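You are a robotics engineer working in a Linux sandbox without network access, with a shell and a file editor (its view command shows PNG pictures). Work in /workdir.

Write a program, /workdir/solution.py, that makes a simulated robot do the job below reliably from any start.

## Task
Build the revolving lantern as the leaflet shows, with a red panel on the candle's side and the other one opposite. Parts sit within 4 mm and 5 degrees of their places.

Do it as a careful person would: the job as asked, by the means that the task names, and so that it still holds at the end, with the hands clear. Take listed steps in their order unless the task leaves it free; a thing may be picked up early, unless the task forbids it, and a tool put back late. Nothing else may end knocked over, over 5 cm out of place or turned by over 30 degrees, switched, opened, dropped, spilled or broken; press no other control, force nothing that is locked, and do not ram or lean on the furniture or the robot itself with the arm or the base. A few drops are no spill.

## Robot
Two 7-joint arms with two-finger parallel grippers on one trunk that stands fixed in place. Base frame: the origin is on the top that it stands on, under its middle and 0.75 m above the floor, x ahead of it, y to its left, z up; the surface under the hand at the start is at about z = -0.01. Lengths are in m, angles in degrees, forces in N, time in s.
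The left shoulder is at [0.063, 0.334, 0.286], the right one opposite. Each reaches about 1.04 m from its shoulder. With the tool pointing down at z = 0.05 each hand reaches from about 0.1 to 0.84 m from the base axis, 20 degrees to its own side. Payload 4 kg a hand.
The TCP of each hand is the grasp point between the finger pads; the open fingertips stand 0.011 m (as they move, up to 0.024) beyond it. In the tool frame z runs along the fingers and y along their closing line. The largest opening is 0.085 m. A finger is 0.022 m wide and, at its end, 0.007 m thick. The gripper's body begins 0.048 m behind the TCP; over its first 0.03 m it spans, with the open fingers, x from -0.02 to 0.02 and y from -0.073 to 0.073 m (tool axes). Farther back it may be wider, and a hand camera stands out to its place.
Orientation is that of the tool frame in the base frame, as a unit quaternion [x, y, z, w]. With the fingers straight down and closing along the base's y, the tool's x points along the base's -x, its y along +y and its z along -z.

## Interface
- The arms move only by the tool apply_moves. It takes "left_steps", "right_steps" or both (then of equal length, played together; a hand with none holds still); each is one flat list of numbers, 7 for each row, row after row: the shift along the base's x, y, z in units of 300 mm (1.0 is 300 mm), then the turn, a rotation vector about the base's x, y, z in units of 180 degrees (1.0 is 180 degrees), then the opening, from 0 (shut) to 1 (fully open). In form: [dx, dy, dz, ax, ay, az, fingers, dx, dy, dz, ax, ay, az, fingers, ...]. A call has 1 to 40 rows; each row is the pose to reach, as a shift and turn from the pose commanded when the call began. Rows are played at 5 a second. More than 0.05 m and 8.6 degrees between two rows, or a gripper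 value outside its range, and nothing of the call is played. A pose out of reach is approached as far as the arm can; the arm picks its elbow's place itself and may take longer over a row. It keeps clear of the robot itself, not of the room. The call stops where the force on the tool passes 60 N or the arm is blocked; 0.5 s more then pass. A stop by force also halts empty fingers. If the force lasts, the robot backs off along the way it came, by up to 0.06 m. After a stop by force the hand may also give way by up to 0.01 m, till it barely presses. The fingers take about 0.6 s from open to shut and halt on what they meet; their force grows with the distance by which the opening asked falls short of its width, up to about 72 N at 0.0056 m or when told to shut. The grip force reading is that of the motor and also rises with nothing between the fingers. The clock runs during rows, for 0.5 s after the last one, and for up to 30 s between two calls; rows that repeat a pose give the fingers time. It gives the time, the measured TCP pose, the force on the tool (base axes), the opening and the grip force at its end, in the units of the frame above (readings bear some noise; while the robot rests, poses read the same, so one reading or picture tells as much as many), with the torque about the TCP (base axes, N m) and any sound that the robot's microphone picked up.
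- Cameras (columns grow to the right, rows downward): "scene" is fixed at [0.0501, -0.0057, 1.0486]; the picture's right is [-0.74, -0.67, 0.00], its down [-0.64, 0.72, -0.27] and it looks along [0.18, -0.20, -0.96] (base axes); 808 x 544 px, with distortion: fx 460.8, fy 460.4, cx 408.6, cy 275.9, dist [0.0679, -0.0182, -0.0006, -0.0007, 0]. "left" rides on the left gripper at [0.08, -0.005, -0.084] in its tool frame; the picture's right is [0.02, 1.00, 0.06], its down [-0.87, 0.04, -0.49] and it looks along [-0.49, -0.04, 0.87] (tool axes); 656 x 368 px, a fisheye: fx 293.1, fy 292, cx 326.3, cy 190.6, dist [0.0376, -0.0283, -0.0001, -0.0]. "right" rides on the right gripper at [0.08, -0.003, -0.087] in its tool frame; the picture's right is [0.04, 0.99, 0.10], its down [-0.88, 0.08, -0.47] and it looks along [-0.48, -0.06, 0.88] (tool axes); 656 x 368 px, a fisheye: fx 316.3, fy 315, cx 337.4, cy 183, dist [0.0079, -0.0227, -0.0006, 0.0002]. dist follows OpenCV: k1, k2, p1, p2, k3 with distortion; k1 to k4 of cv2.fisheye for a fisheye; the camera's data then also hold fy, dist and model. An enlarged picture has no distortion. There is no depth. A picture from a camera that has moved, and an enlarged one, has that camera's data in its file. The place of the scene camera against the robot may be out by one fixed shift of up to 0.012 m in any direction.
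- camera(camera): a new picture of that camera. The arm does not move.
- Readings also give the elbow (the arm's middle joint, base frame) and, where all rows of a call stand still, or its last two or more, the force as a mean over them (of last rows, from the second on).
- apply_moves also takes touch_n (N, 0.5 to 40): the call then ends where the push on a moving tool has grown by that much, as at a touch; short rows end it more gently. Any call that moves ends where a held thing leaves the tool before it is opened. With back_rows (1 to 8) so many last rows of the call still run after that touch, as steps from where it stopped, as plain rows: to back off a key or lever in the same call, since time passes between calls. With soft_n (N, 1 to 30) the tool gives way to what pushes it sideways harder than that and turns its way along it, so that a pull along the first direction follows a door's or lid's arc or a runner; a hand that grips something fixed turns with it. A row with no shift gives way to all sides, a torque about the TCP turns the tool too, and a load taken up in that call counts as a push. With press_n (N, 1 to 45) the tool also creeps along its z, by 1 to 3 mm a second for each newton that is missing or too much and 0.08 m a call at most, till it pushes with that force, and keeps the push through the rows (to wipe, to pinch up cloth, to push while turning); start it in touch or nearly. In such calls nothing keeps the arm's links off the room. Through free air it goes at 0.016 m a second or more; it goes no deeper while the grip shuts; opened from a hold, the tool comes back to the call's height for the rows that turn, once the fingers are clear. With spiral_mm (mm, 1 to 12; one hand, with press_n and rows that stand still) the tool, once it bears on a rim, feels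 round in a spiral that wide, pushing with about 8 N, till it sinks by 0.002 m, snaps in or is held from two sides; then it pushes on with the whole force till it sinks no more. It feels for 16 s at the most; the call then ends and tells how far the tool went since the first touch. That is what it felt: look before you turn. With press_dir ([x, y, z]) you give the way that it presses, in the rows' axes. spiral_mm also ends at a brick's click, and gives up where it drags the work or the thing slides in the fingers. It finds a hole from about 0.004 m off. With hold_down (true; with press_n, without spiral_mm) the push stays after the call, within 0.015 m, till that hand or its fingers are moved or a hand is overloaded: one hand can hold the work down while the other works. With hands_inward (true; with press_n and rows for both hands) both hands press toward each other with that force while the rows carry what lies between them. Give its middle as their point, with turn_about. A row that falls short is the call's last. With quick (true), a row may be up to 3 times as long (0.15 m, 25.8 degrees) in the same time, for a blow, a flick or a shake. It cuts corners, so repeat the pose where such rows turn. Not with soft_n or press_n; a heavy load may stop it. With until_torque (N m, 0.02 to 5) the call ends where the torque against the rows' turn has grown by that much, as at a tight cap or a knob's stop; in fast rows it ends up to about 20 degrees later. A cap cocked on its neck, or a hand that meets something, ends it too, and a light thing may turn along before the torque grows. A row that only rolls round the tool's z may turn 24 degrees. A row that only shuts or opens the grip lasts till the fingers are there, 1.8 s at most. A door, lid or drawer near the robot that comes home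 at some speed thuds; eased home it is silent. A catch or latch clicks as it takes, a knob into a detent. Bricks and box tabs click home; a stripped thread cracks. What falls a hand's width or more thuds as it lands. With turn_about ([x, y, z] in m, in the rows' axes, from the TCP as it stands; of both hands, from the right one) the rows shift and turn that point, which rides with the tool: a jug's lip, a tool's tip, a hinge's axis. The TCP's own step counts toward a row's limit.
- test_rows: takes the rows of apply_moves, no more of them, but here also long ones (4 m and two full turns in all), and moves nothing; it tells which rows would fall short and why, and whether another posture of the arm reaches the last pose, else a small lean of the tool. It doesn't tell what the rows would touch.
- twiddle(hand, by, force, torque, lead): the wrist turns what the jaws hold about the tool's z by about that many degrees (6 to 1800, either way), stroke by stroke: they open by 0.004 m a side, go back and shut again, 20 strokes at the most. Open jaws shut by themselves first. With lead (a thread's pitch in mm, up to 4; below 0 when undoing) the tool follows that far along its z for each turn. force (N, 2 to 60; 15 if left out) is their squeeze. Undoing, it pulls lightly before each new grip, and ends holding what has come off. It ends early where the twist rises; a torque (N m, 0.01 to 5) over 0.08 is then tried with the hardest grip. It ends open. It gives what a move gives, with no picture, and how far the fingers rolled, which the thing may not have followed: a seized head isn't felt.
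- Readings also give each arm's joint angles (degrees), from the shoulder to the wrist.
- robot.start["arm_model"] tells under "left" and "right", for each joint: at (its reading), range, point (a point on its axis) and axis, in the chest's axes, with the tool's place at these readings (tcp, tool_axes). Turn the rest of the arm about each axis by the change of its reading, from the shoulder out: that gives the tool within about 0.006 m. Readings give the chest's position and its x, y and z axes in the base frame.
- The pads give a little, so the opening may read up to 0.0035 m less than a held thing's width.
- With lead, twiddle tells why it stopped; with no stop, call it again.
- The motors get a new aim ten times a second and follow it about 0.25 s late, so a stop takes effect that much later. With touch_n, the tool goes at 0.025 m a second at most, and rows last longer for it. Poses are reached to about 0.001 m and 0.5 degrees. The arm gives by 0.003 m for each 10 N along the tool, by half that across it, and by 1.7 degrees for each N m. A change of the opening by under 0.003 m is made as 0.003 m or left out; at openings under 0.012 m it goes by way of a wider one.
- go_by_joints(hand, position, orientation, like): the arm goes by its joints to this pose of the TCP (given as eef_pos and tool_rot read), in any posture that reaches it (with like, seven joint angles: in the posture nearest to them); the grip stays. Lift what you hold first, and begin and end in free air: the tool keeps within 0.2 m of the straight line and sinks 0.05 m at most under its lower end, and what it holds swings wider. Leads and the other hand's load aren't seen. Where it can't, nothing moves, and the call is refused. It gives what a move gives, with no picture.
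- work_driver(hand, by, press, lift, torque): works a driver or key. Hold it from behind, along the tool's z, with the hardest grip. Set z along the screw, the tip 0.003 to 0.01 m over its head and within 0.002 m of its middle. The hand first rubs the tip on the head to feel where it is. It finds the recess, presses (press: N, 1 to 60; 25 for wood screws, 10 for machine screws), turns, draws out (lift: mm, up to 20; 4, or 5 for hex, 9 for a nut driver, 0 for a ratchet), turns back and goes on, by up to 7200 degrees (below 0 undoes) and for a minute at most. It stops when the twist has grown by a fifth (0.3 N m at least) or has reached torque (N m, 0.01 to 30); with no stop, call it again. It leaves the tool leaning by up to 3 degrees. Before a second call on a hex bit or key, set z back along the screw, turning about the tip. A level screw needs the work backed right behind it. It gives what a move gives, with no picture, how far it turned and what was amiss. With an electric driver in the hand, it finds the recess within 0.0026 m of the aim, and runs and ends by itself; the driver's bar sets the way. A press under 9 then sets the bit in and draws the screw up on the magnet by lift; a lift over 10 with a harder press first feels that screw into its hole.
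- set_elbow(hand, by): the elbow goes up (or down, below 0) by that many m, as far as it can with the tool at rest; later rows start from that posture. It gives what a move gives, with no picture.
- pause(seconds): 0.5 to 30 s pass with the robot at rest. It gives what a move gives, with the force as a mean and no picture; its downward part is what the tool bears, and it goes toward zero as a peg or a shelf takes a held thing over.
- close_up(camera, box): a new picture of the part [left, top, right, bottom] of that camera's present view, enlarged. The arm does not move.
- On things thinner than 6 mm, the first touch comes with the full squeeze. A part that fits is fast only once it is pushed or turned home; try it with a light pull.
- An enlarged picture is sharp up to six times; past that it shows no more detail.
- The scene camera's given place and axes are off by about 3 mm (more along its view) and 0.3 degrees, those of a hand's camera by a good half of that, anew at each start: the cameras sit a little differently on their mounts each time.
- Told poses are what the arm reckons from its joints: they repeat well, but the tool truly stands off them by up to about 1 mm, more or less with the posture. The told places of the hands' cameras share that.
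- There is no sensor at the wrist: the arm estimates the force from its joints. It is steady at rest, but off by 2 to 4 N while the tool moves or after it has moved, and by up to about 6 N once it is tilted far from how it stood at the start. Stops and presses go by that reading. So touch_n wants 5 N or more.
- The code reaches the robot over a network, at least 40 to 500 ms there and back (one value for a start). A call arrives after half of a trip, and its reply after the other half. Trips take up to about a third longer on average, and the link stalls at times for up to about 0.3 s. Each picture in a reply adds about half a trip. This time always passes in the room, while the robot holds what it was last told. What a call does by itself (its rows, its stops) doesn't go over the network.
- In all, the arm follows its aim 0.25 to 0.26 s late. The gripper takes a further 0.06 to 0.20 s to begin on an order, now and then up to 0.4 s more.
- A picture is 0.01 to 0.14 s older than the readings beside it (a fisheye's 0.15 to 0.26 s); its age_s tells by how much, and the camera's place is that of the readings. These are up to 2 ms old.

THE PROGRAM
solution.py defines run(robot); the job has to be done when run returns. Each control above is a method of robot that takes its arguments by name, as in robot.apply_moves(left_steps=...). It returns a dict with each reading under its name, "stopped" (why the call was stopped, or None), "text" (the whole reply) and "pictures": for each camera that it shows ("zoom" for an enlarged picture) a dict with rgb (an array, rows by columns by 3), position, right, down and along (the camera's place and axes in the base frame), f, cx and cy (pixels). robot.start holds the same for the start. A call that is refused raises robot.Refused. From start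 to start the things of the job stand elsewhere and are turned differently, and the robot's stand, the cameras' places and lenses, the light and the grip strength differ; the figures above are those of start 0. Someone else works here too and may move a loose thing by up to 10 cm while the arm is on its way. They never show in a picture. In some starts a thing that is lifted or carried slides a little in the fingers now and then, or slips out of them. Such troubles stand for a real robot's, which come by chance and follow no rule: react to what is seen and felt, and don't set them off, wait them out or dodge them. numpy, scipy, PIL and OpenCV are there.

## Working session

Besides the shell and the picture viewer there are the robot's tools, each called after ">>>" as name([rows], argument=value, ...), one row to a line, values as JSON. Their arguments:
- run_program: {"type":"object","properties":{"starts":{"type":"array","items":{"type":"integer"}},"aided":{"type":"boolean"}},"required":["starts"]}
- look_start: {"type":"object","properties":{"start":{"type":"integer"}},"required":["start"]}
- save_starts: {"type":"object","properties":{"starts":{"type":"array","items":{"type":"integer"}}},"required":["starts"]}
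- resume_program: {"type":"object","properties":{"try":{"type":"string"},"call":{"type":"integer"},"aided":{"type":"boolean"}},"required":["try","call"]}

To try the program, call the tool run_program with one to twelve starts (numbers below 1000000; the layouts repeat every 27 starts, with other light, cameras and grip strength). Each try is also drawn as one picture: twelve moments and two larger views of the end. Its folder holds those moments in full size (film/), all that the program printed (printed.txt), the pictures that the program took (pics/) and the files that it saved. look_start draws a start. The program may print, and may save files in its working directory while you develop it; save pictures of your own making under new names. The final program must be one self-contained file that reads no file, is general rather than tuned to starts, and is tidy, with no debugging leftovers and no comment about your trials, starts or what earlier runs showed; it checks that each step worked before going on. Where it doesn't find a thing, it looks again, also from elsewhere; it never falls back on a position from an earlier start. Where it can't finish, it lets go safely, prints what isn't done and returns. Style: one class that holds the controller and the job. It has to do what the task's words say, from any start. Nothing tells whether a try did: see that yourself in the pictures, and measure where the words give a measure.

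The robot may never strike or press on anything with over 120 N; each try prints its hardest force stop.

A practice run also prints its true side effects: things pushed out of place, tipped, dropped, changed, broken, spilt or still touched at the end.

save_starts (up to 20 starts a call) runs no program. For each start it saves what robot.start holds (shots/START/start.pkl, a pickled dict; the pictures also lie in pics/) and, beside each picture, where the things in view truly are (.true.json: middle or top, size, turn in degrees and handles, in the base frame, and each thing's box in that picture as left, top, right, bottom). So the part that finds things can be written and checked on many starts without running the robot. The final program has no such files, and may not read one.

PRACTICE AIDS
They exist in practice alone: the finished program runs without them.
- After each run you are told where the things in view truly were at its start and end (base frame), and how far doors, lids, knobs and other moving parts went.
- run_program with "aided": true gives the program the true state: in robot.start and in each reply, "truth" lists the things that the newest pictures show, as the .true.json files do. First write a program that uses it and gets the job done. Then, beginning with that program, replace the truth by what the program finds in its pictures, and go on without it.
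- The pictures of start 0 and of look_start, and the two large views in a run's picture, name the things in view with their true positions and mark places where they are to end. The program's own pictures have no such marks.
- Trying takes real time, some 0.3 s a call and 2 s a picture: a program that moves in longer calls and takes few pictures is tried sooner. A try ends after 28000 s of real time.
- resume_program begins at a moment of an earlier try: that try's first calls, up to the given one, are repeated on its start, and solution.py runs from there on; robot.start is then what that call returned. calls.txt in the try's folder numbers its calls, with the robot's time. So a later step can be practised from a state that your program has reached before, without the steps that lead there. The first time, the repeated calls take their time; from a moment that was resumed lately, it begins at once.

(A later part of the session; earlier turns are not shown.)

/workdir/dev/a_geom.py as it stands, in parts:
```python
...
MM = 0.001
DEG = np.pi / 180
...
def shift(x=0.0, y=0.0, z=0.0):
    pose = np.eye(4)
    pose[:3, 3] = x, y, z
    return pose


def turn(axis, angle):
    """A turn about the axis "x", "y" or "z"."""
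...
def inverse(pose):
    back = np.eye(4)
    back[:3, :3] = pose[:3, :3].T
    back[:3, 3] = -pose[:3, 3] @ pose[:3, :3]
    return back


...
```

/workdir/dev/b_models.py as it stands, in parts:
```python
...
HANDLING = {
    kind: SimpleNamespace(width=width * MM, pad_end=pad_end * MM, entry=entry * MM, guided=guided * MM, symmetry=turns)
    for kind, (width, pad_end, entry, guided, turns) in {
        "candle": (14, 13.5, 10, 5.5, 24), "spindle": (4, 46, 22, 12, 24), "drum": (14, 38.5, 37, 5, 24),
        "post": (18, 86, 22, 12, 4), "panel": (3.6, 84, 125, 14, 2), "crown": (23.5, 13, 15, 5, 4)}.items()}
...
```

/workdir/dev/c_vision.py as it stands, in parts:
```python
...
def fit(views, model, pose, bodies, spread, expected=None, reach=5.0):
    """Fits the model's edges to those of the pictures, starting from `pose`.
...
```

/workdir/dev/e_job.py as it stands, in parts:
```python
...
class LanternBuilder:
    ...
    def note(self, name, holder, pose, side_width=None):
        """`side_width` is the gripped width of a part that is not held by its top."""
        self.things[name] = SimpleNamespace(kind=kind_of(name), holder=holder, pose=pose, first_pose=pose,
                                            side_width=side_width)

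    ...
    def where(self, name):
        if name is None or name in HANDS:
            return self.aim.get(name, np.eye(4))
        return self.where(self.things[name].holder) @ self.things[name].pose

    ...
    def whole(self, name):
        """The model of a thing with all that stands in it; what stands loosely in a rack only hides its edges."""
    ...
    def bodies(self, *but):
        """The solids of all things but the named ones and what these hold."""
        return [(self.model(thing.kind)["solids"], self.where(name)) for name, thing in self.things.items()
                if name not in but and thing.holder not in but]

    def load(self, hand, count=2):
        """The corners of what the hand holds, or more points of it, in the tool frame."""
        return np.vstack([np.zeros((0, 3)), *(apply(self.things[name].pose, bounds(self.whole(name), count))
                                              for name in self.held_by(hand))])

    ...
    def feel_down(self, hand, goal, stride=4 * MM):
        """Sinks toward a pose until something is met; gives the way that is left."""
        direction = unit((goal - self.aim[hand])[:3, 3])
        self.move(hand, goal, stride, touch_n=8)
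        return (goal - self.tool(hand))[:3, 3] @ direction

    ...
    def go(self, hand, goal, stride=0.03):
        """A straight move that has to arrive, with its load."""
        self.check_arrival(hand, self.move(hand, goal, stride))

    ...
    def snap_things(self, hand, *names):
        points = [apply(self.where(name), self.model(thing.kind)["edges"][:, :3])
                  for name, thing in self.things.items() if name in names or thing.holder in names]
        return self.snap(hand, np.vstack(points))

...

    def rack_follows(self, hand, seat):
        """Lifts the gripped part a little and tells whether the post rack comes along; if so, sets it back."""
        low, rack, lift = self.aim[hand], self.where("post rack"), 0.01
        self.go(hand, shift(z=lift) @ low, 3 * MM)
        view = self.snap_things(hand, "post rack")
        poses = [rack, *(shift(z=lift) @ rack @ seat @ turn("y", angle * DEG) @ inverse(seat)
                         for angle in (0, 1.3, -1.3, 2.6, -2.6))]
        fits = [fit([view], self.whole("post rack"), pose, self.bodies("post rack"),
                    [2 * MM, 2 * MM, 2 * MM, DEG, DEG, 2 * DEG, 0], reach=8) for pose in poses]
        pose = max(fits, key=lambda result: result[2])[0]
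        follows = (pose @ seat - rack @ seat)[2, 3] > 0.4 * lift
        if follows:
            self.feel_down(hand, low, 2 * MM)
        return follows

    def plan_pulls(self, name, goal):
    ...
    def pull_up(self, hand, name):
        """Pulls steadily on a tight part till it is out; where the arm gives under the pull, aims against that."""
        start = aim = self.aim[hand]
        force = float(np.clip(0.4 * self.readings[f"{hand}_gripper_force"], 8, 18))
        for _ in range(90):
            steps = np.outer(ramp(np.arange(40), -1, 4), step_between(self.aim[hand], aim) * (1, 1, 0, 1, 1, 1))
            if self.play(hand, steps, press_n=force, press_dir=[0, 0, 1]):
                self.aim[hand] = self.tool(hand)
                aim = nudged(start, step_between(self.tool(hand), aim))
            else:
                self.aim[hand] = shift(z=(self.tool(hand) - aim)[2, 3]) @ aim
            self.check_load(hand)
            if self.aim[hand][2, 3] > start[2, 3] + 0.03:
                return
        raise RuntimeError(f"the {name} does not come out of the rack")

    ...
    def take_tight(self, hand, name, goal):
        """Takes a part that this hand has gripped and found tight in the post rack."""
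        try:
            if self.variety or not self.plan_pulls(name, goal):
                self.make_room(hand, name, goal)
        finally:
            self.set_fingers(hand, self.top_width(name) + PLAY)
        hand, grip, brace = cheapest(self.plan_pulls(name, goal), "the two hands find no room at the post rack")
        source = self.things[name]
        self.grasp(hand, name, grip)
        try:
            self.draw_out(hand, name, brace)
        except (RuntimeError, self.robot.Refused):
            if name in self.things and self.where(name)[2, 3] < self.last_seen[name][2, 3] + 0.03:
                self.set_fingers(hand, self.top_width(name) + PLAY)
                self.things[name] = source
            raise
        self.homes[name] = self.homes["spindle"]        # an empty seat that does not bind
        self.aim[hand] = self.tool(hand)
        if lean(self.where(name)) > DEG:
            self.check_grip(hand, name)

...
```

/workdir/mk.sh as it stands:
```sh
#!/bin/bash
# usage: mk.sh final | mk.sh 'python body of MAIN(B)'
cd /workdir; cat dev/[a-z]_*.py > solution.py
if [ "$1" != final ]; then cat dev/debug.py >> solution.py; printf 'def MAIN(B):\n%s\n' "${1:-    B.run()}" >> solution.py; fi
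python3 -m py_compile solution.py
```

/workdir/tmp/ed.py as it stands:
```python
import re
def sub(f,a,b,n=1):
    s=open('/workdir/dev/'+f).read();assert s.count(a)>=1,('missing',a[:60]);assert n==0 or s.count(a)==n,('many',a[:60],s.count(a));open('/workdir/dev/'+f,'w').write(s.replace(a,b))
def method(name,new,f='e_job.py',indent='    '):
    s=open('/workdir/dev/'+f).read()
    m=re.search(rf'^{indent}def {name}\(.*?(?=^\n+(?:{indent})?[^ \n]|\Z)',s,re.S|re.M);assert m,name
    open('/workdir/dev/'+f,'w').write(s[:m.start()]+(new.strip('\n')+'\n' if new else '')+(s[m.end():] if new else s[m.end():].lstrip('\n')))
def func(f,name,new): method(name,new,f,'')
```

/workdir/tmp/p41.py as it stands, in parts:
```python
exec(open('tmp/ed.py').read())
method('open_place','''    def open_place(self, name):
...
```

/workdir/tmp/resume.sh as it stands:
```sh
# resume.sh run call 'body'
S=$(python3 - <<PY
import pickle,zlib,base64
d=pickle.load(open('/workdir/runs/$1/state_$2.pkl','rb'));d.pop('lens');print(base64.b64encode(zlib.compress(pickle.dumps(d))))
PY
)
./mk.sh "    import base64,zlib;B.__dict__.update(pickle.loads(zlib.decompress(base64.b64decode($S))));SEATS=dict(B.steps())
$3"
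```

View /workdir/tmp/a.png

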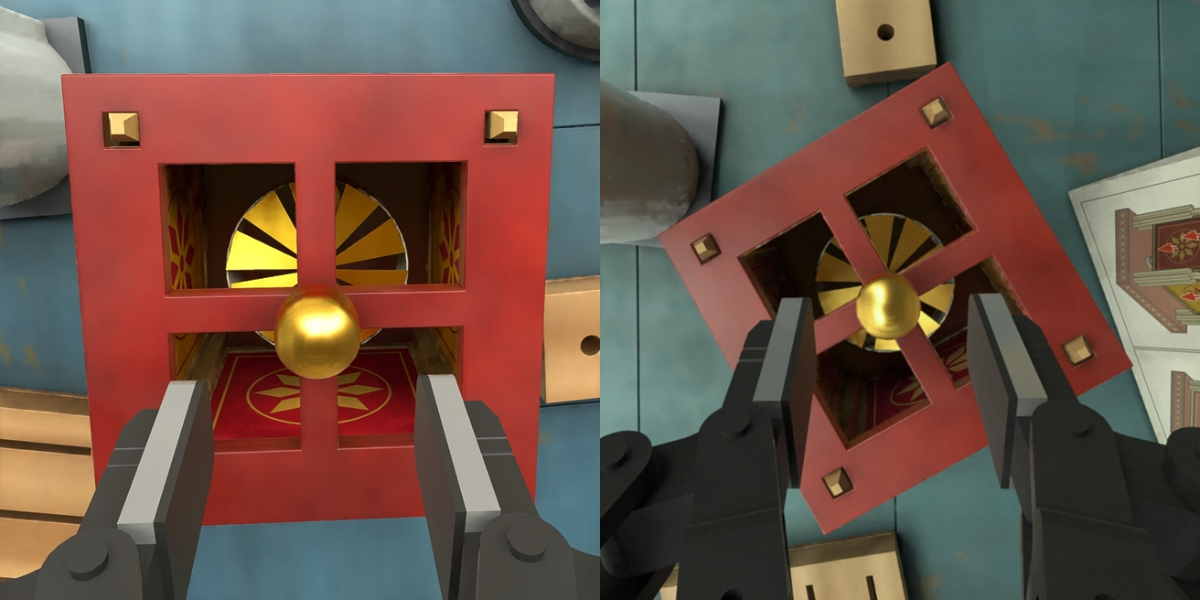

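```bash
cd /workdir; python3 - <<'EOF'
import glob,cv2,numpy as np
def tile(k):
    a=cv2.imread(k);sc=380/max(a.shape[:2]);a=cv2.resize(a,None,fx=sc,fy=sc,interpolation=cv2.INTER_AREA);b=np.zeros((380,380,3),np.uint8);b[:a.shape[0],:a.shape[1]]=a[:380,:380];cv2.putText(b,k.split('start')[1].replace('/pics',''),(3,14),0,.45,(255,255,255));return b
f=sorted(glob.glob('/workdir/runs/042_start1080/pics/*zoom*.png'));g=sorted(glob.glob('/workdir/runs/042_start1103/pics/*zoom*.png'))
rows=[[f[i] for i in (14,-6,-5,-4)],[f[-2]]+[g[i] for i in (14,-16,-6)]]
cv2.imwrite('/workdir/tmp/a.png',np.vstack([np.hstack([tile(k) for k in r]) for r in rows]))
EOF
tail -75 runs/042_start1080/calls.txt | awk '{printf "%s:%s:%s ", $1,$2,substr($4,1,5)}'
```

```text
434:968.2:apply 435:969.4:apply 436:970.6:apply 437:972.5:apply 438:973.8:apply 439:974.9:apply 440:976.7:apply 441:977.8:apply 442:979.1:apply 443:980.9:apply 444:982.1:apply 445:983.2:apply 446:984.8:apply 447:986.0:apply 448:987.1:apply 449:989.0:apply 450:990.2:apply 451:991.4:apply 452:993.2:apply 453:994.3:apply 454:995.5:apply 455:997.2:apply 456:998.4:apply 457:999.5:apply 458:1001.3:apply 459:1002.5:apply 460:1003.7:apply 461:1005.7:apply 462:1006.8:apply 463:1008.0:apply 464:1009.7:apply 465:1010.9:apply 466:1012.0:apply 467:1013.8:apply 468:1015.0:apply 469:1016.2:apply 470:1017.9:apply 471:1019.0:apply 472:1020.3:apply 473:1022.2:apply 474:1023.5:apply 475:1024.7:apply 476:1026.4:apply 477:1027.6:apply 478:1028.9:apply 479:1030.9:apply 480:1032.3:apply 481:1035.3:apply 482:1037.7:apply 483:1039.8:go_by 484:1042.1:apply 485:1044.3:apply 486:1045.7:pause 487:1046.3:close 488:1051.2:apply 489:1053.7:apply 490:1056.2:apply 491:1058.6:apply 492:1060.7:go_by 493:1061.9:apply 494:1063.7:apply 495:1065.2:pause 496:1065.7:close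 497:1069.9:apply 498:1071.1:apply 499:1072.5:pause 500:1073.1:close 501:1076.7:apply 502:1080.3:apply 503:1082.0:apply 504:1083.8:apply 505:1085.6:apply 506:1087.0:pause 507:1087.5:close 508:1095.6:go_by 
```

View /workdir/tmp/a.png

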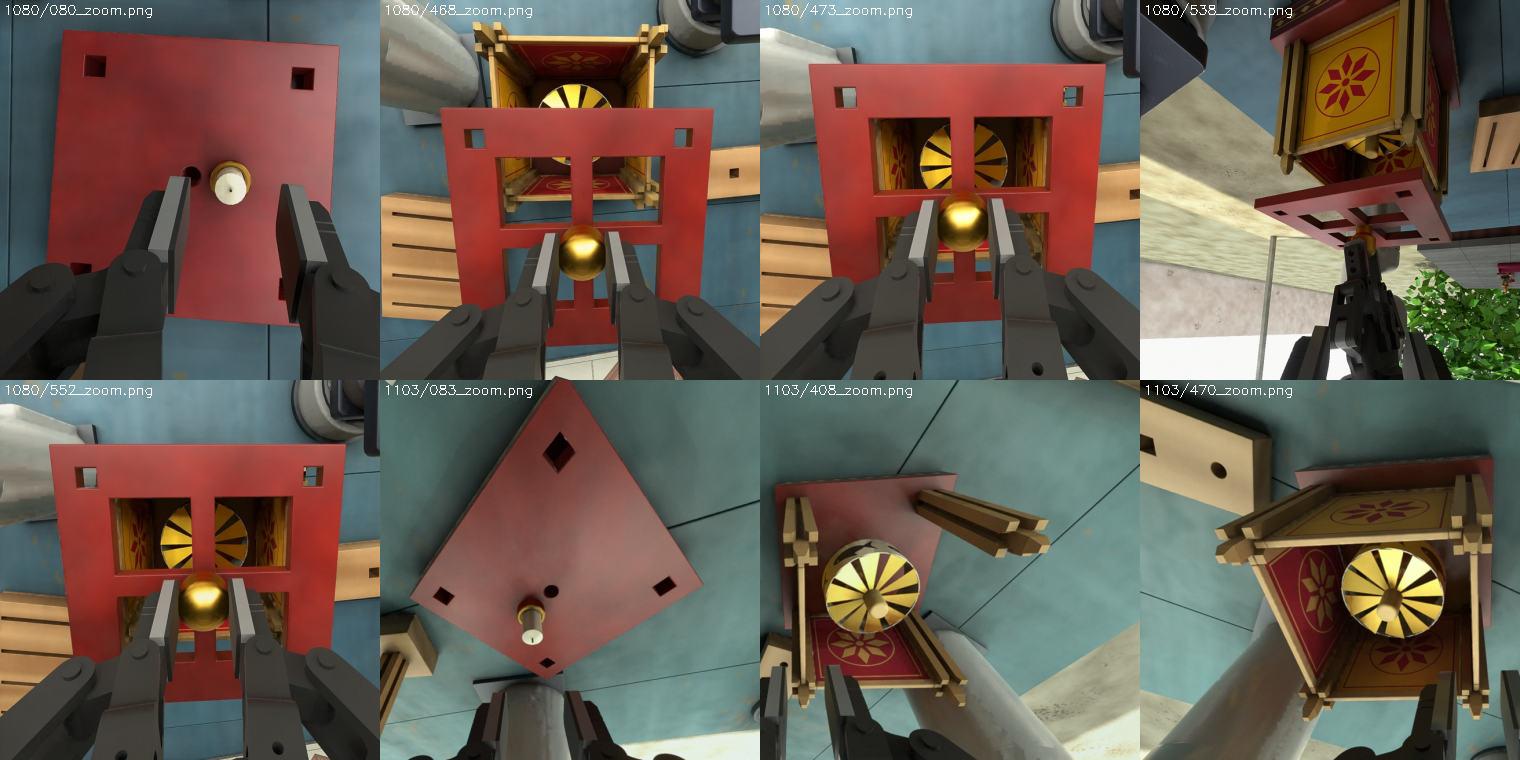

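```bash
cd /workdir; cp solution.py tmp/final042.py; ./mk.sh
```

```text
(no output)
```

>>> run_program(starts=[1080,1090,1091,1092,1093,1095,1096,1097], aided=true)

```text
start 1080: the program ran to its end; ended at 957 s after 430 calls; force stops 0; side effects: none; picture: runs/043_start1080/film.png
truly, at the start (base frame, m): lantern base middle [0.136, -0.167, 0.011], turned -94.0 degrees; lantern post middle [0.21, 0.192, 0.075], turned 179.0 degrees; lantern post middle [0.21, 0.138, 0.075], turned 176.0 degrees; lantern post middle [0.21, 0.085, 0.075], turned 90.0 degrees; lantern post middle [0.211, 0.032, 0.075], turned -1.0 degrees; spindle middle [0.211, -0.021, 0.046], turned 99.0 degrees; short candle middle [0.095, 0.013, 0.007], turned 166.0 degrees; fish drum middle [0.307, -0.17, 0.019], turned -19.0 degrees; red panel middle [0.278, -0.368, 0.052], turned 78.0 degrees; yellow panel middle [0.361, -0.386, 0.052], turned 78.0 degrees; yellow panel middle [0.236, -0.359, 0.052], turned -102.0 degrees; red panel middle [0.319, -0.377, 0.052], turned -102.0 degrees; lantern crown middle [0.279, -0.604, 0.012], turned -14.0 degrees; leaflet middle [0.58, -0.175, 0.12], turned -87.0 degrees; stack of craft paper middle [0.526, -0.623, -0.004], turned -71.0 degrees; mosquito coil box middle [0.697, 0.167, 0.053], turned -117.0 degrees
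truly, at the end (base frame, m): lantern base middle [0.136, -0.167, 0.011], turned -94.0 degrees; lantern post middle [0.072, -0.222, 0.075], turned -4.0 degrees; lantern post middle [0.192, -0.231, 0.075], turned -4.0 degrees; lantern post middle [0.081, -0.103, 0.075], turned 86.0 degrees; lantern post middle [0.2, -0.112, 0.075], turned -4.0 degrees; spindle middle [0.137, -0.167, 0.046], turned 13.0 degrees; fish drum middle [0.136, -0.168, 0.083], turned 36.0 degrees; red panel middle [0.076, -0.162, 0.078], turned 86.0 degrees; yellow panel middle [0.141, -0.108, 0.078], turned 176.0 degrees; yellow panel middle [0.133, -0.226, 0.078], turned 176.0 degrees; red panel middle [0.195, -0.171, 0.078], turned -94.0 degrees; lantern crown middle [0.137, -0.168, 0.159], turned -94.0 degrees; panel rack middle [0.298, -0.372, 0.003], turned -103.0 degrees; stack of craft paper middle [0.526, -0.623, -0.004], turned -71.0 degrees
The lantern is built.
real 994 cpu 109

start 1090: the program ran to its end; ended at 965 s after 454 calls; force stops 0; side effects: none; picture: runs/043_start1090/film.png
truly, at the start (base frame, m): lantern base middle [0.261, -0.212, 0.02], turned -92.0 degrees; lantern post middle [0.111, -0.134, 0.083], turned -95.0 degrees; lantern post middle [0.13, 0.076, 0.083], turned 179.0 degrees; lantern post middle [0.121, -0.029, 0.083], turned 177.0 degrees; lantern post middle [0.116, -0.081, 0.083], turned 85.0 degrees; spindle middle [0.125, 0.023, 0.054], turned 128.0 degrees; short candle middle [0.429, 0.0, 0.016], turned 2.0 degrees; fish drum middle [0.347, 0.165, 0.028], turned -33.0 degrees; red panel middle [0.281, -0.426, 0.061], turned 73.0 degrees; yellow panel middle [0.323, -0.438, 0.061], turned 73.0 degrees;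 yellow panel middle [0.2, -0.401, 0.061], turned 73.0 degrees; red panel middle [0.241, -0.413, 0.061], turned 73.0 degrees; lantern crown middle [0.239, -0.669, 0.021], turned -151.0 degrees; mosquito coil box middle [0.705, 0.065, 0.057], turned -88.0 degrees; leaflet middle [0.548, -0.276, 0.124], turned -92.0 degrees; stack of craft paper middle [0.495, -0.683, 0.006], turned -136.0 degrees
truly, at the end (base frame, m): lantern base middle [0.262, -0.212, 0.02], turned -92.0 degrees; lantern post middle [0.323, -0.155, 0.083], turned 178.0 degrees; lantern post middle [0.202, -0.269, 0.083], turned 178.0 degrees; lantern post middle [0.205, -0.152, 0.083], turned 178.0 degrees; lantern post middle [0.319, -0.273, 0.083], turned -2.0 degrees; spindle middle [0.262, -0.212, 0.054], turned 41.0 degrees; short candle middle [0.241, -0.212, 0.046], turned -29.0 degrees; fish drum middle [0.263, -0.212, 0.091], turned -5.0 degrees; red panel middle [0.321, -0.213, 0.086], turned 89.0 degrees; yellow panel middle [0.265, -0.153, 0.086], turned 178.0 degrees; yellow panel middle [0.262, -0.271, 0.086], turned 178.0 degrees; red panel middle [0.204, -0.209, 0.086], turned -92.0 degrees; lantern crown middle [0.262, -0.211, 0.166], turned -1.0 degrees; panel rack middle [0.26, -0.419, 0.012], turned -107.0 degrees; stack of craft paper middle [0.495, -0.683, 0.006], turned -136.0 degrees
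The lantern is built.
real 1086 cpu 119

start 1091: the program ran to its end; ended at 900 s after 486 calls; force stops 0; side effects: none; picture: runs/043_start1091/film.png
truly, at the start (base frame, m): lantern base middle [0.191, -0.171, 0.016], turned 115.0 degrees; lantern post middle [0.146, 0.215, 0.078], turned -16.0 degrees; lantern post middle [0.134, 0.165, 0.078], turned 73.0 degrees; lantern post middle [0.1, 0.015, 0.078], turned 77.0 degrees; lantern post middle [0.112, 0.065, 0.078], turned -107.0 degrees; spindle middle [0.123, 0.115, 0.05], turned 135.0 degrees; short candle middle [0.256, 0.007, 0.013], turned -133.0 degrees; fish drum middle [0.3, 0.189, 0.024], turned 24.0 degrees; red panel middle [0.324, -0.367, 0.056], turned -88.0 degrees; yellow panel middle [0.282, -0.369, 0.056], turned -88.0 degrees; yellow panel middle [0.366, -0.366, 0.056], turned 92.0 degrees; red panel middle [0.405, -0.365, 0.056], turned 92.0 degrees; lantern crown middle [0.111, -0.637, 0.017], turned -144.0 degrees; leaflet middle [0.498, -0.017, 0.121], turned -89.0 degrees; panel rack middle [0.345, -0.367, 0.009], turned -88.0 degrees; stack of craft paper middle [0.654, -0.629, 0.002], turned -89.0 degrees
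truly, at the end (base frame, m): lantern base middle [0.192, -0.171, 0.016], turned 115.0 degrees; lantern post middle [0.165, -0.248, 0.078], turned 115.0 degrees; lantern post middle [0.116, -0.144, 0.078], turned 115.0 degrees; lantern post middle [0.22, -0.095, 0.078], turned 25.0 degrees; lantern post middle [0.269, -0.199, 0.078], turned 115.0 degrees; spindle middle [0.192, -0.171, 0.05], turned -109.0 degrees; short candle middle [0.212, -0.163, 0.041], turned -109.0 degrees; fish drum middle [0.193, -0.172, 0.086], turned 39.0 degrees; red panel middle [0.245, -0.148, 0.08], turned -65.0 degrees; yellow panel middle [0.218, -0.224, 0.08], turned 25.0 degrees; yellow panel middle [0.169, -0.12, 0.08], turned -155.0 degrees; red panel middle [0.141, -0.197, 0.08], turned 115.0 degrees; lantern crown middle [0.193, -0.172, 0.158], turned -155.0 degrees; panel rack middle [0.341, -0.367, 0.009], turned -88.0 degrees
the drum is not where it was; trying again
The lantern is built.
real 1044 cpu 137

start 1092: the program ran to its end; ended at 1202 s after 489 calls; force stops 0; side effects: none; picture: runs/043_start1092/film.png
truly, at the start (base frame, m): lantern base middle [0.183, -0.061, 0.01], turned -87.0 degrees; lantern post middle [0.262, 0.344, 0.066], turned 84.0 degrees; lantern post middle [0.253, 0.252, 0.066], turned 177.0 degrees; lantern post middle [0.244, 0.159, 0.066], turned -96.0 degrees; lantern post middle [0.249, 0.205, 0.066], turned 84.0 degrees; spindle middle [0.258, 0.298, 0.04], turned 139.0 degrees; short candle middle [0.015, 0.234, 0.007], turned -13.0 degrees; fish drum middle [0.365, 0.167, 0.017], turned 171.0 degrees; red panel middle [0.204, -0.235, 0.046], turned -109.0 degrees; yellow panel middle [0.168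, -0.223, 0.046], turned -109.0 degrees; yellow panel middle [0.274, -0.259, 0.046], turned 71.0 degrees; red panel middle [0.239, -0.247, 0.046], turned 71.0 degrees; lantern crown middle [0.284, -0.533, 0.01], turned -104.0 degrees; leaflet middle [0.575, -0.114, 0.123], turned -78.0 degrees; stack of craft paper middle [0.542, -0.531, -0.002], turned -136.0 degrees
truly, at the end (base frame, m): lantern base middle [0.183, -0.061, 0.01], turned -87.0 degrees; lantern post middle [0.133, -0.116, 0.066], turned -88.0 degrees; lantern post middle [0.237, -0.111, 0.066], turned 93.0 degrees; lantern post middle [0.233, -0.007, 0.066], turned -87.0 degrees; lantern post middle [0.128, -0.011, 0.066], turned 3.0 degrees; spindle middle [0.183, -0.061, 0.04], turned -112.0 degrees; short candle middle [0.164, -0.062, 0.033], turned 35.0 degrees; fish drum middle [0.183, -0.061, 0.073], turned 113.0 degrees; red panel middle [0.131, -0.063, 0.068], turned -87.0 degrees; yellow panel middle [0.185, -0.114, 0.068], turned 3.0 degrees; yellow panel middle [0.18, -0.009, 0.068], turned -177.0 degrees; red panel middle [0.235, -0.059, 0.068], turned 93.0 degrees; lantern crown middle [0.184, -0.062, 0.139], turned 3.0 degrees
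The lantern is built.
real 1403 cpu 116

start 1093: the program ran to its end; ended at 995 s after 454 calls; force stops 0; side effects: none; picture: runs/043_start1093/film.png
truly, at the start (base frame, m): lantern base middle [0.198, -0.021, 0.015], turned 89.0 degrees; lantern post middle [0.162, 0.296, 0.073], turned -92.0 degrees; lantern post middle [0.157, 0.151, 0.073], turned 88.0 degrees; lantern post middle [0.164, 0.344, 0.073], turned -95.0 degrees; lantern post middle [0.159, 0.199, 0.073], turned 174.0 degrees; spindle middle [0.161, 0.247, 0.046], turned 70.0 degrees; short candle middle [0.284, 0.236, 0.012], turned 62.0 degrees; fish drum middle [0.344, 0.157, 0.022], turned 118.0 degrees; red panel middle [0.207, -0.191, 0.052], turned -87.0 degrees; yellow panel middle [0.169, -0.193, 0.052], turned -87.0 degrees; yellow panel middle [0.287, -0.187, 0.052], turned 93.0 degrees; red panel middle [0.247, -0.189, 0.052], turned -87.0 degrees; lantern crown middle [0.233, -0.438, 0.016], turned -92.0 degrees; leaflet middle [0.549, 0.008, 0.133], turned -99.0 degrees; stack of craft paper middle [0.5, -0.468, 0.003], turned -114.0 degrees; panel rack middle [0.228, -0.19, 0.008], turned -87.0 degrees
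truly, at the end (base frame, m): lantern base middle [0.197, -0.021, 0.015], turned 89.0 degrees; lantern post middle [0.25, -0.076, 0.073], turned 89.0 degrees; lantern post middle [0.251, 0.032, 0.073], turned 89.0 degrees; lantern post middle [0.142, -0.074, 0.073], turned -90.0 degrees; lantern post middle [0.143, 0.034, 0.073], turned 179.0 degrees; spindle middle [0.197, -0.021, 0.046], turned -21.0 degrees; short candle middle [0.217, -0.021, 0.039], turned 91.0 degrees; fish drum middle [0.196, -0.021, 0.08], turned 73.0 degrees; red panel middle [0.251, -0.023, 0.075], turned -91.0 degrees; yellow panel middle [0.198, 0.033, 0.075], turned -1.0 degrees; yellow panel middle [0.196, -0.075, 0.075], turned 178.0 degrees; red panel middle [0.143, -0.021, 0.075], turned -91.0 degrees; lantern crown middle [0.197, -0.021, 0.149], turned -91.0 degrees; stack of craft paper middle [0.5, -0.468, 0.003], turned -114.0 degrees
The lantern is built.
real 1099 cpu 115

start 1095: the program ran to its end; ended at 968 s after 459 calls; force stops 0; side effects: none; picture: runs/043_start1095/film.png
truly, at the start (base frame, m): lantern base middle [0.227, 0.027, 0.009], turned -67.0 degrees; lantern post middle [0.214, 0.413, 0.067], turned 78.0 degrees; lantern post middle [0.205, 0.366, 0.067], turned 174.0 degrees; lantern post middle [0.18, 0.224, 0.067], turned 80.0 degrees; lantern post middle [0.189, 0.271, 0.067], turned -8.0 degrees; spindle middle [0.197, 0.318, 0.04], turned -128.0 degrees; short candle middle [0.35, 0.435, 0.006], turned -156.0 degrees; fish drum middle [0.319, 0.222, 0.016], turned 45.0 degrees; red panel middle [0.336, -0.226, 0.046], turned 74.0 degrees; yellow panel middle [0.26, -0.205, 0.046], turned -106.0 degrees; yellow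 panel middle [0.371, -0.236, 0.046], turned -106.0 degrees; red panel middle [0.298, -0.216, 0.046], turned 74.0 degrees; lantern crown middle [0.224, -0.444, 0.01], turned -171.0 degrees; leaflet middle [0.558, -0.102, 0.124], turned -85.0 degrees; panel rack middle [0.317, -0.221, 0.002], turned -106.0 degrees; stack of craft paper middle [0.553, 0.441, -0.004], turned -93.0 degrees
truly, at the end (base frame, m): lantern base middle [0.226, 0.028, 0.009], turned -66.0 degrees; lantern post middle [0.198, -0.043, 0.067], turned 24.0 degrees; lantern post middle [0.155, 0.055, 0.067], turned 114.0 degrees; lantern post middle [0.254, 0.098, 0.067], turned 114.0 degrees; lantern post middle [0.297, 0.0, 0.067], turned -66.0 degrees; spindle middle [0.226, 0.028, 0.04], turned -63.0 degrees; short candle middle [0.207, 0.019, 0.033], turned 138.0 degrees; fish drum middle [0.226, 0.028, 0.074], turned 24.0 degrees; red panel middle [0.275, 0.049, 0.069], turned 114.0 degrees; yellow panel middle [0.249, -0.021, 0.069], turned -157.0 degrees; yellow panel middle [0.204, 0.077, 0.069], turned 24.0 degrees; red panel middle [0.177, 0.007, 0.069], turned 114.0 degrees; lantern crown middle [0.227, 0.028, 0.142], turned -156.0 degrees; stack of craft paper middle [0.504, -0.504, -0.004], turned -31.0 degrees
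The lantern is built.
real 1141 cpu 116

start 1096: the program ran to its end; ended at 965 s after 455 calls; force stops 0; side effects: none; picture: runs/043_start1096/film.png
truly, at the start (base frame, m): 
truly, at the end (base frame, m): lantern base middle [0.328, -0.144, 0.012], turned -86.0 degrees; lantern post middle [0.276, -0.203, 0.072], turned -176.0 degrees; lantern post middle [0.38, -0.085, 0.072], turned 4.0 degrees; lantern post middle [0.269, -0.092, 0.072], turned 94.0 degrees; lantern post middle [0.387, -0.196, 0.072], turned 4.0 degrees; spindle middle [0.328, -0.144, 0.045], turned 52.0 degrees; short candle middle [0.307, -0.146, 0.037], turned 114.0 degrees; fish drum middle [0.328, -0.144, 0.079], turned -32.0 degrees; red panel middle [0.272, -0.147, 0.074], turned -86.0 degrees; yellow panel middle [0.332, -0.199, 0.074], turned -176.0 degrees; yellow panel middle [0.324, -0.088, 0.074], turned 4.0 degrees; red panel middle [0.384, -0.14, 0.074], turned -86.0 degrees; lantern crown middle [0.328, -0.143, 0.15], turned 94.0 degrees
The lantern is built.
real 1168 cpu 120

start 1097: the program ran to its end; ended at 2337 s after 1418 calls; force stops 0; side effects: feast post is still touched; picture: runs/043_start1097/film.png
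truly, at the start (base frame, m): lantern base middle [0.282, -0.097, 0.014], turned -87.0 degrees; lantern post middle [0.217, 0.231, 0.076], turned 93.0 degrees; lantern post middle [0.22, 0.18, 0.076], turned 1.0 degrees; lantern post middle [0.223, 0.129, 0.076], turned -180.0 degrees; lantern post middle [0.229, 0.027, 0.076], turned -86.0 degrees; spindle middle [0.226, 0.078, 0.048], turned 30.0 degrees; short candle middle [0.144, 0.057, 0.011], turned 149.0 degrees; fish drum middle [0.379, 0.214, 0.022], turned 71.0 degrees; red panel middle [0.226, -0.284, 0.054], turned -88.0 degrees; yellow panel middle [0.349, -0.28, 0.054], turned -88.0 degrees; yellow panel middle [0.268, -0.283, 0.054], turned 92.0 degrees; red panel middle [0.307, -0.282, 0.054], turned 92.0 degrees; lantern crown middle [0.239, -0.488, 0.015], turned -151.0 degrees; leaflet middle [0.55, -0.029, 0.119], turned -101.0 degrees; stack of craft paper middle [0.609, -0.556, 0.0], turned -20.0 degrees; panel rack middle [0.287, -0.282, 0.007], turned -88.0 degrees
truly, at the end (base frame, m): lantern base middle [0.286, -0.138, 0.014], turned -95.0 degrees; lantern post middle [0.224, -0.19, 0.076], turned -95.0 degrees; lantern post middle [0.234, -0.076, 0.076], turned -5.0 degrees; lantern post middle [0.338, -0.2, 0.076], turned 175.0 degrees; lantern post middle [0.267, -0.62, 0.3], turned -180.0 degrees; spindle middle [0.286, -0.139, 0.048], turned -80.0 degrees; short candle middle [0.265, -0.137, 0.039], turned 39.0 degrees; fish drum middle [0.292, -0.203, 0.049], turned -4.0 degrees; red panel middle [0.224, -0.286, 0.054], turned -91.0 degrees; yellow panel middle [0.347, -0.289, 0.054], turned -91.0 degrees; yellow panel middle [0.265, -0.287, 0.054], turned 89.0 degrees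; red panel middle [0.306, -0.287, 0.054], turned 89.0 degrees; lantern crown middle [0.239, -0.488, 0.015], turned -151.0 degrees; post rack middle [0.342, -0.62, 0.192], turned -180.0 degrees
the post 4 did not come to bear in its seat; trying again
the post 4 did not come to bear in its seat; trying again
the base is not where it was; trying again
the post 4 did not come to bear in its seat; trying again
the post 4 did not come to bear in its seat; trying again
the post 4 did not come to bear in its seat; trying again
the base is not where it was; trying again
the base is nowhere to be seen; trying again
the post 4 does not stand in the base; trying again
the post 4 is nowhere to be seen; trying again
the post 4 did not come to bear in its seat; trying again
Not done, because the post 4 did not come to bear in its seat. Still to be built in: post 4, yellow panel 2, red panel 2, yellow panel 1, red panel 1, crown.
the post rack is nowhere to be seen; trying again
While clearing the hands, the post rack is nowhere to be seen.
real 2817 cpu 321
```

```bash
cd /workdir; sed -n '/===== post 4/,$p' runs/043_start1097/log.txt | grep -v STOP | head -48 | cut -c1-190
```

```text
 395.7 ===== post 4 call 225 real 457
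 395.7   set_fingers right 0.0344 -> None w 0.034 g 0.0 F [0.3, 0.2, -1.8] e [-0.5 -0.3 -0.5  0.   0.  -0.1]
 395.7   TEXT head pan, tilt: [-20.2, 64.4]
 398.9   TEXT head pan, tilt: [-20.2, 64.4]
 401.8   go_by_joints right <228.2 23.4 217.9 y93.3 t12.0> -> None q [59.7, 10.6, 0.8, 114.1, -9.7, 45.7, 40.7] dq 1
 401.8   TEXT head pan, tilt: [-20.2, 64.4]
 402.9    fit#183 v44 refit post rack share 0.98 size 1.000 d [-0.1  0.1  0. ] [-0.  -0.   0.1]
 402.9   TEXT head pan, tilt: [-20.2, 64.4]
 404.1   TEXT head pan, tilt: [-20.2, 64.4]
 404.9   TEXT head pan, tilt: [-20.2, 64.4]
 405.9    fit#184 v45 refit post rack share 0.96 size 1.000 d [0.2 0.1 0. ] [ 0. -0. -0.]
 405.9   TEXT head pan, tilt: [-20.2, 64.4]
 407.1    fit#185 v45 fit_seated post 4 share 0.91 size 1.003 d [0.2 0.  0.3] [0.1 0.1 0. ]
 407.1   TEXT head pan, tilt: [-20.2, 64.4]
 408.1   TEXT head pan, tilt: [-20.2, 64.4]
 411.1   feel_down right <228.9 23.5 136.4 y93.4 t12.1> -> -0.0006 w 0.034 g 0.0 F [-0.3, 0.0, -2.3] e [-0.  -0.2 -0.6  0.  -0.1 -0. ]
 411.1   TEXT head pan, tilt: [-20.2, 64.4]
 412.6   set_fingers right 0.0000 -> None w 0.0184 g 79.0 F [-0.8, 0.6, -1.7] e [-0.  -0.2  0.5  0.  -0.1 -0. ]
 412.6   grasp right post 4 <2.9 0.0 113.1 y180.0 t12.0> -> None 
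 412.6   TEXT head pan, tilt: [-20.2, 64.4]
 414.2   TEXT head pan, tilt: [-20.2, 64.4]
 415.2    fit#186 v46 rack_follows  share 0.94 size 1.000 d [-0.2 -0.  -0. ] [ 0. -0.  0.]
 415.2    fit#187 v46 rack_follows  share 0.93 size 1.000 d [-0.1  0.  -9.6] [ 0.3 -0.2  0. ]
 415.2    fit#188 v46 rack_follows  share 0.88 size 1.000 d [  0.   -0.5 -11.3] [-0.5 -0.3 -0.1]
 415.2    fit#189 v46 rack_follows  share 0.93 size 1.000 d [-0.1  0.7 -7.6] [ 1.4 -0.1  0. ]
 415.2    fit#190 v46 rack_follows  share 0.46 size 1.000 d [ 1.4  0.5 -4.6] [ 2.1  0.2 -0.8]
 415.2    fit#191 v46 rack_follows  share 0.96 size 1.000 d [-0.2  1.4 -5.5] [2.5 0.  0. ]
 415.2   rack_follows right <102.0 0.0 28.6 y0.0 t0.0> -> False 
 415.2   TEXT head pan, tilt: [-20.2, 64.3]
 417.1   take post 4 <335.7 -37.8 23.0 y-176.9 t0.0> -> None 
 417.1   TEXT head pan, tilt: [-20.2, 64.4]
 419.5   TEXT head pan, tilt: [-20.2, 64.4]
 421.3   follow right . -> None q [43.9, 7.0, 5.9, 96.1, -11.1, 70.3, 58.1] dq 6
 421.3   TEXT head pan, tilt: [-20.2, 64.4]
 422.4    fit#192 v47 fit_held post 4 share 0.66 size 1.000 d [-0.2  0.5 -0.4] [-0.   0.1 -0.1]
 422.4    fit#193 v47 fit_held post 4 share 0.67 size 1.005 d [-0.2  0.2 -1.4] [-0.   0.1 -0.1]
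 422.4    fit#194 v47 refit base share 0.68 size 0.998 d [-0.8  0.  -0.1] [0.1 0.1 0.1]
 422.4   TEXT head pan, tilt: [-20.2, 64.4]
 424.4   TEXT head pan, tilt: [-20.2, 64.4]
 426.2   TEXT head pan, tilt: [-20.2, 64.4]
 427.3    fit#195 v48 fit_held post 4 share 0.61 size 0.996 d [-0.4  0.1 -0.3] [-0.1  0.2 -0.1]
 427.3    fit#196 v48 fit_held post 4 share 0.68 size 1.001 d [-0.4 -0.1 -1.4] [-0.1  0.2 -0. ]
 427.3    fit#197 v48 refit base share 0.70 size 1.000 d [ 0.6 -0.1  0. ] [ 0.1  0.1 -0.1]
 427.3   TEXT head pan, tilt: [-20.2, 64.4]
 429.3   TEXT head pan, tilt: [-20.2, 64.4]
 431.0   feel_down right <335.7 -40.8 132.6 y93.2 t12.1> 0.0025 -> 0.0329 w 0.0184 g 78.8 F [-0.7, -0.3, -1.8] e [ 0.5 -0.1  0.  -0.1 -0.   0.3]
 431.0   TEXT head pan, tilt: [-20.2, 64.4]
 431.8   TEXT head pan, tilt: [-20.2, 64.4]
```

```bash
cd /workdir; python3 - <<'EOF'
import pickle,cv2,numpy as np
L=pickle.load(open('runs/043_start1097/log.pkl','rb'))
for v in (45,46,47,48):
    print(v,L['views'][v]['tool'][:3,3].round(4),[(t['name'],np.round(t['centre'],4).tolist(),t.get('tilt')) for t in L['views'][v]['truth'] if t['name']=='post rack' or (t['name']=='lantern post' and np.hypot(*(t['centre'][:2]-L['views'][v]['tool'][:2,3]))<.03)])
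def tile(k):
    a=cv2.imread(k);sc=420/max(a.shape[:2]);a=cv2.resize(a,None,fx=sc,fy=sc,interpolation=cv2.INTER_AREA);b=np.zeros((420,420,3),np.uint8);b[:a.shape[0],:a.shape[1]]=a[:420,:420];return b
cv2.imwrite('tmp/a.png',np.hstack([tile(f'runs/043_start1097/v{v}.png') for v in (45,46,47)]))
EOF
grep -h "rack_follows .*->" runs/0{25,33,37,43}_start*/log.txt | awk '{print $4,$NF}' | awk '{x=substr($1,2)+0; e=(x>85||x<-85)?"end":"mid"; c[e" "$2]++} END{for(k in c)print k,c[k]}'
```

```text
45 [0.2283 0.0228 0.1912] [('lantern post', [0.229, 0.027, 0.076], 0), ('post rack', [0.223, 0.129, 0.009], 0)]
46 [0.2288 0.0231 0.1465] [('lantern post', [0.229, 0.027, 0.085], 0), ('post rack', [0.223, 0.129, 0.009], 0)]
47 [ 0.3358 -0.041   0.3298] [('lantern post', [0.336, -0.037, 0.268], 0), ('post rack', [0.331, 0.064, 0.185], 1)]
48 [ 0.3363 -0.0412  0.1758] [('lantern post', [0.336, -0.038, 0.114], 0), ('post rack', [0.33, 0.064, 0.037], 0)]
end True 23
end False 35
mid False 88
```

View /workdir/tmp/a.png

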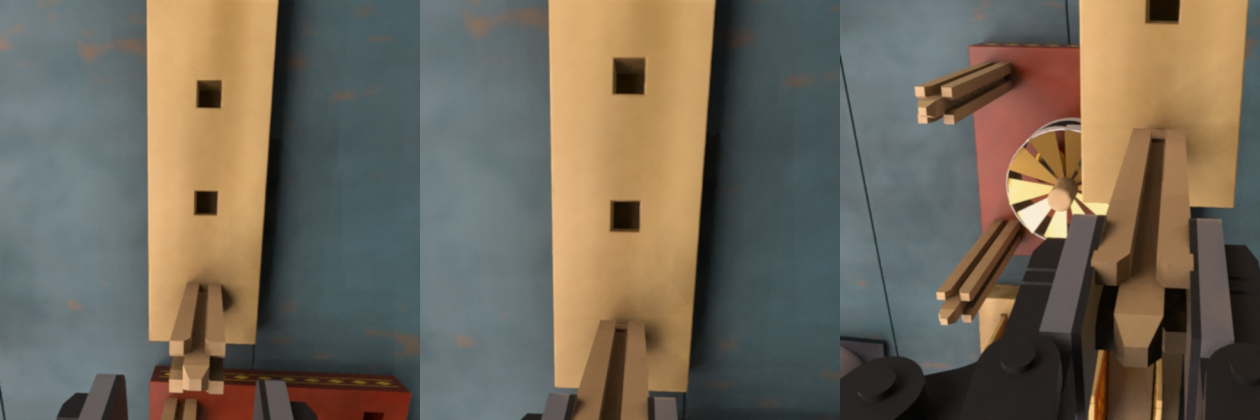

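```bash
cd /workdir; cat > tmp/rf.py <<'EOF'
import pickle,glob,sys,numpy as np
out=[]
for f in sorted(sum([glob.glob(f'runs/{p}/log.pkl') for p in sys.argv[1:]],[])):
    L=pickle.load(open(f,'rb'));G={}
    for x in L['fits']:
        if x['tag'] in('rack_follows','<listcomp>') : G.setdefault(x['view'],[]).append(x)
    for v,g in G.items():
        if len(g)!=6: continue
        rack=g[0]['p0'];b=max(g,key=lambda x:x['res'][2]);p=np.linalg.inv(rack)@L['views'][v]['tool'][:,3];p[1:3]=0,.028
        out.append(((b['res'][0]@p-rack@p)[2]*1000,b['res'][2],f[5:-8],v))
out.sort();z=np.array([o[0] for o in out]);print(len(z),np.histogram(z,[-20,-4,-2,-1,0,1,2,3,4,6,8,10,12,20]))
print([(round(o[0],1),round(o[1],2),*o[2:]) for o in out if 1.5<abs(o[0])<7 or o[1]<.6])
EOF
python3 tmp/rf.py '025_*' '033_*' '037_*' '043_*' | sed 's/np.float64//g'
cat > tmp/p44.py <<'EOF'
exec(open('tmp/ed.py').read())
method('rack_follows','''    def rack_follows(self, hand, seat):
        """Lifts the gripped part out bit by bit, and tells whether the post rack comes along; if so, sets it back."""
        low, rack, step = self.aim[hand], self.where("post rack"), 0.011
        poses = [rack, *(shift(z=step) @ rack @ seat @ turn("y", angle * DEG) @ inverse(seat)
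                         for angle in (0, 1.4, -1.4, 2.8, -2.8))]
        for count in (1, 2, 3):
            self.go(hand, shift(z=count * step) @ low, 3 * MM)
            view = self.snap_things(hand, "post rack")
            fits = [fit([view], self.whole("post rack"), pose, self.bodies("post rack"),
                        [2 * MM, 2 * MM, 2 * MM, DEG, DEG, 2 * DEG, 0], reach=8) for pose in poses]
            pose = max(fits, key=lambda result: result[2])[0]
            if (pose @ seat - rack @ seat)[2, 3] > 4 * MM:
                return self.feel_down(hand, low, 2 * MM) < HANDLING["post"].entry * self.size - 1.5 * MM
        return False
''')
sub('e_job.py','''                self.things[name] = source
                self.take_tight(hand, name, goal)''','''                risen = max(0.0, (self.where(name) - self.last_seen[name])[2, 3])
                self.note(name, "post rack", shift(z=risen) @ source.pose)
                self.take_tight(hand, name, goal)''')
sub('e_job.py','start[2, 3] + 0.03:\n                return','start[2, 3] + 0.036:\n                return')
EOF
python3 tmp/p44.py; ls runs/043_start1097/state_*; bash tmp/resume.sh 043_start1097 225 "    B.build_in('post 4',SEATS['post 4'])"
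```

```text
146 (array([ 0,  0,  7, 58, 56,  2,  0,  0,  0,  2, 17,  4,  0]), array([-20,  -4,  -2,  -1,   0,   1,   2,   3,   4,   6,   8,  10,  12,
        20]))
[((6.5), (0.99), '037_start104', 46)]
runs/043_start1097/state_125.pkl
runs/043_start1097/state_162.pkl
runs/043_start1097/state_195.pkl
runs/043_start1097/state_225.pkl
runs/043_start1097/state_32.pkl
runs/043_start1097/state_61.pkl
runs/043_start1097/state_94.pkl
```

>>> resume_program(try="043_start1097", call=225, aided=true)

```text
start 1097: the program ran to its end; ended at 497 s after 64 calls; force stops 0; side effects: none; picture: runs/044_start1097/film.png
truly, at the start (base frame, m): lantern base middle [0.282, -0.097, 0.014], turned -87.0 degrees; lantern post middle [0.217, 0.231, 0.076], turned 93.0 degrees; lantern post middle [0.22, 0.18, 0.076], turned 1.0 degrees; lantern post middle [0.223, 0.129, 0.076], turned -180.0 degrees; lantern post middle [0.229, 0.027, 0.076], turned -86.0 degrees; spindle middle [0.226, 0.078, 0.048], turned 30.0 degrees; short candle middle [0.144, 0.057, 0.011], turned 149.0 degrees; fish drum middle [0.379, 0.214, 0.022], turned 71.0 degrees; red panel middle [0.226, -0.284, 0.054], turned -88.0 degrees; yellow panel middle [0.349, -0.28, 0.054], turned -88.0 degrees; yellow panel middle [0.268, -0.283, 0.054], turned 92.0 degrees; red panel middle [0.307, -0.282, 0.054], turned 92.0 degrees; lantern crown middle [0.239, -0.488, 0.015], turned -151.0 degrees; leaflet middle [0.55, -0.029, 0.119], turned -101.0 degrees; stack of craft paper middle [0.609, -0.556, 0.0], turned -20.0 degrees; panel rack middle [0.287, -0.282, 0.007], turned -88.0 degrees
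truly, at the end (base frame, m): lantern base middle [0.282, -0.098, 0.014], turned -87.0 degrees; lantern post middle [0.228, -0.158, 0.076], turned -87.0 degrees; lantern post middle [0.222, -0.044, 0.076], turned 3.0 degrees; lantern post middle [0.342, -0.152, 0.076], turned -177.0 degrees; lantern post middle [0.336, -0.038, 0.076], turned -86.0 degrees; spindle middle [0.282, -0.098, 0.048], turned -61.0 degrees; short candle middle [0.261, -0.1, 0.039], turned 47.0 degrees; fish drum middle [0.282, -0.098, 0.083], turned 45.0 degrees; red panel middle [0.226, -0.284, 0.054], turned -88.0 degrees; yellow panel middle [0.349, -0.28, 0.054], turned -88.0 degrees; yellow panel middle [0.268, -0.283, 0.054], turned 92.0 degrees; red panel middle [0.307, -0.282, 0.054], turned 92.0 degrees; lantern crown middle [0.239, -0.488, 0.015], turned -151.0 degrees; leaflet middle [0.55, -0.029, 0.119], turned -101.0 degrees; post rack middle [0.223, 0.128, 0.009], turned -87.0 degrees; panel rack middle [0.287, -0.282, 0.007], turned -88.0 degrees
real 455 cpu 16
```

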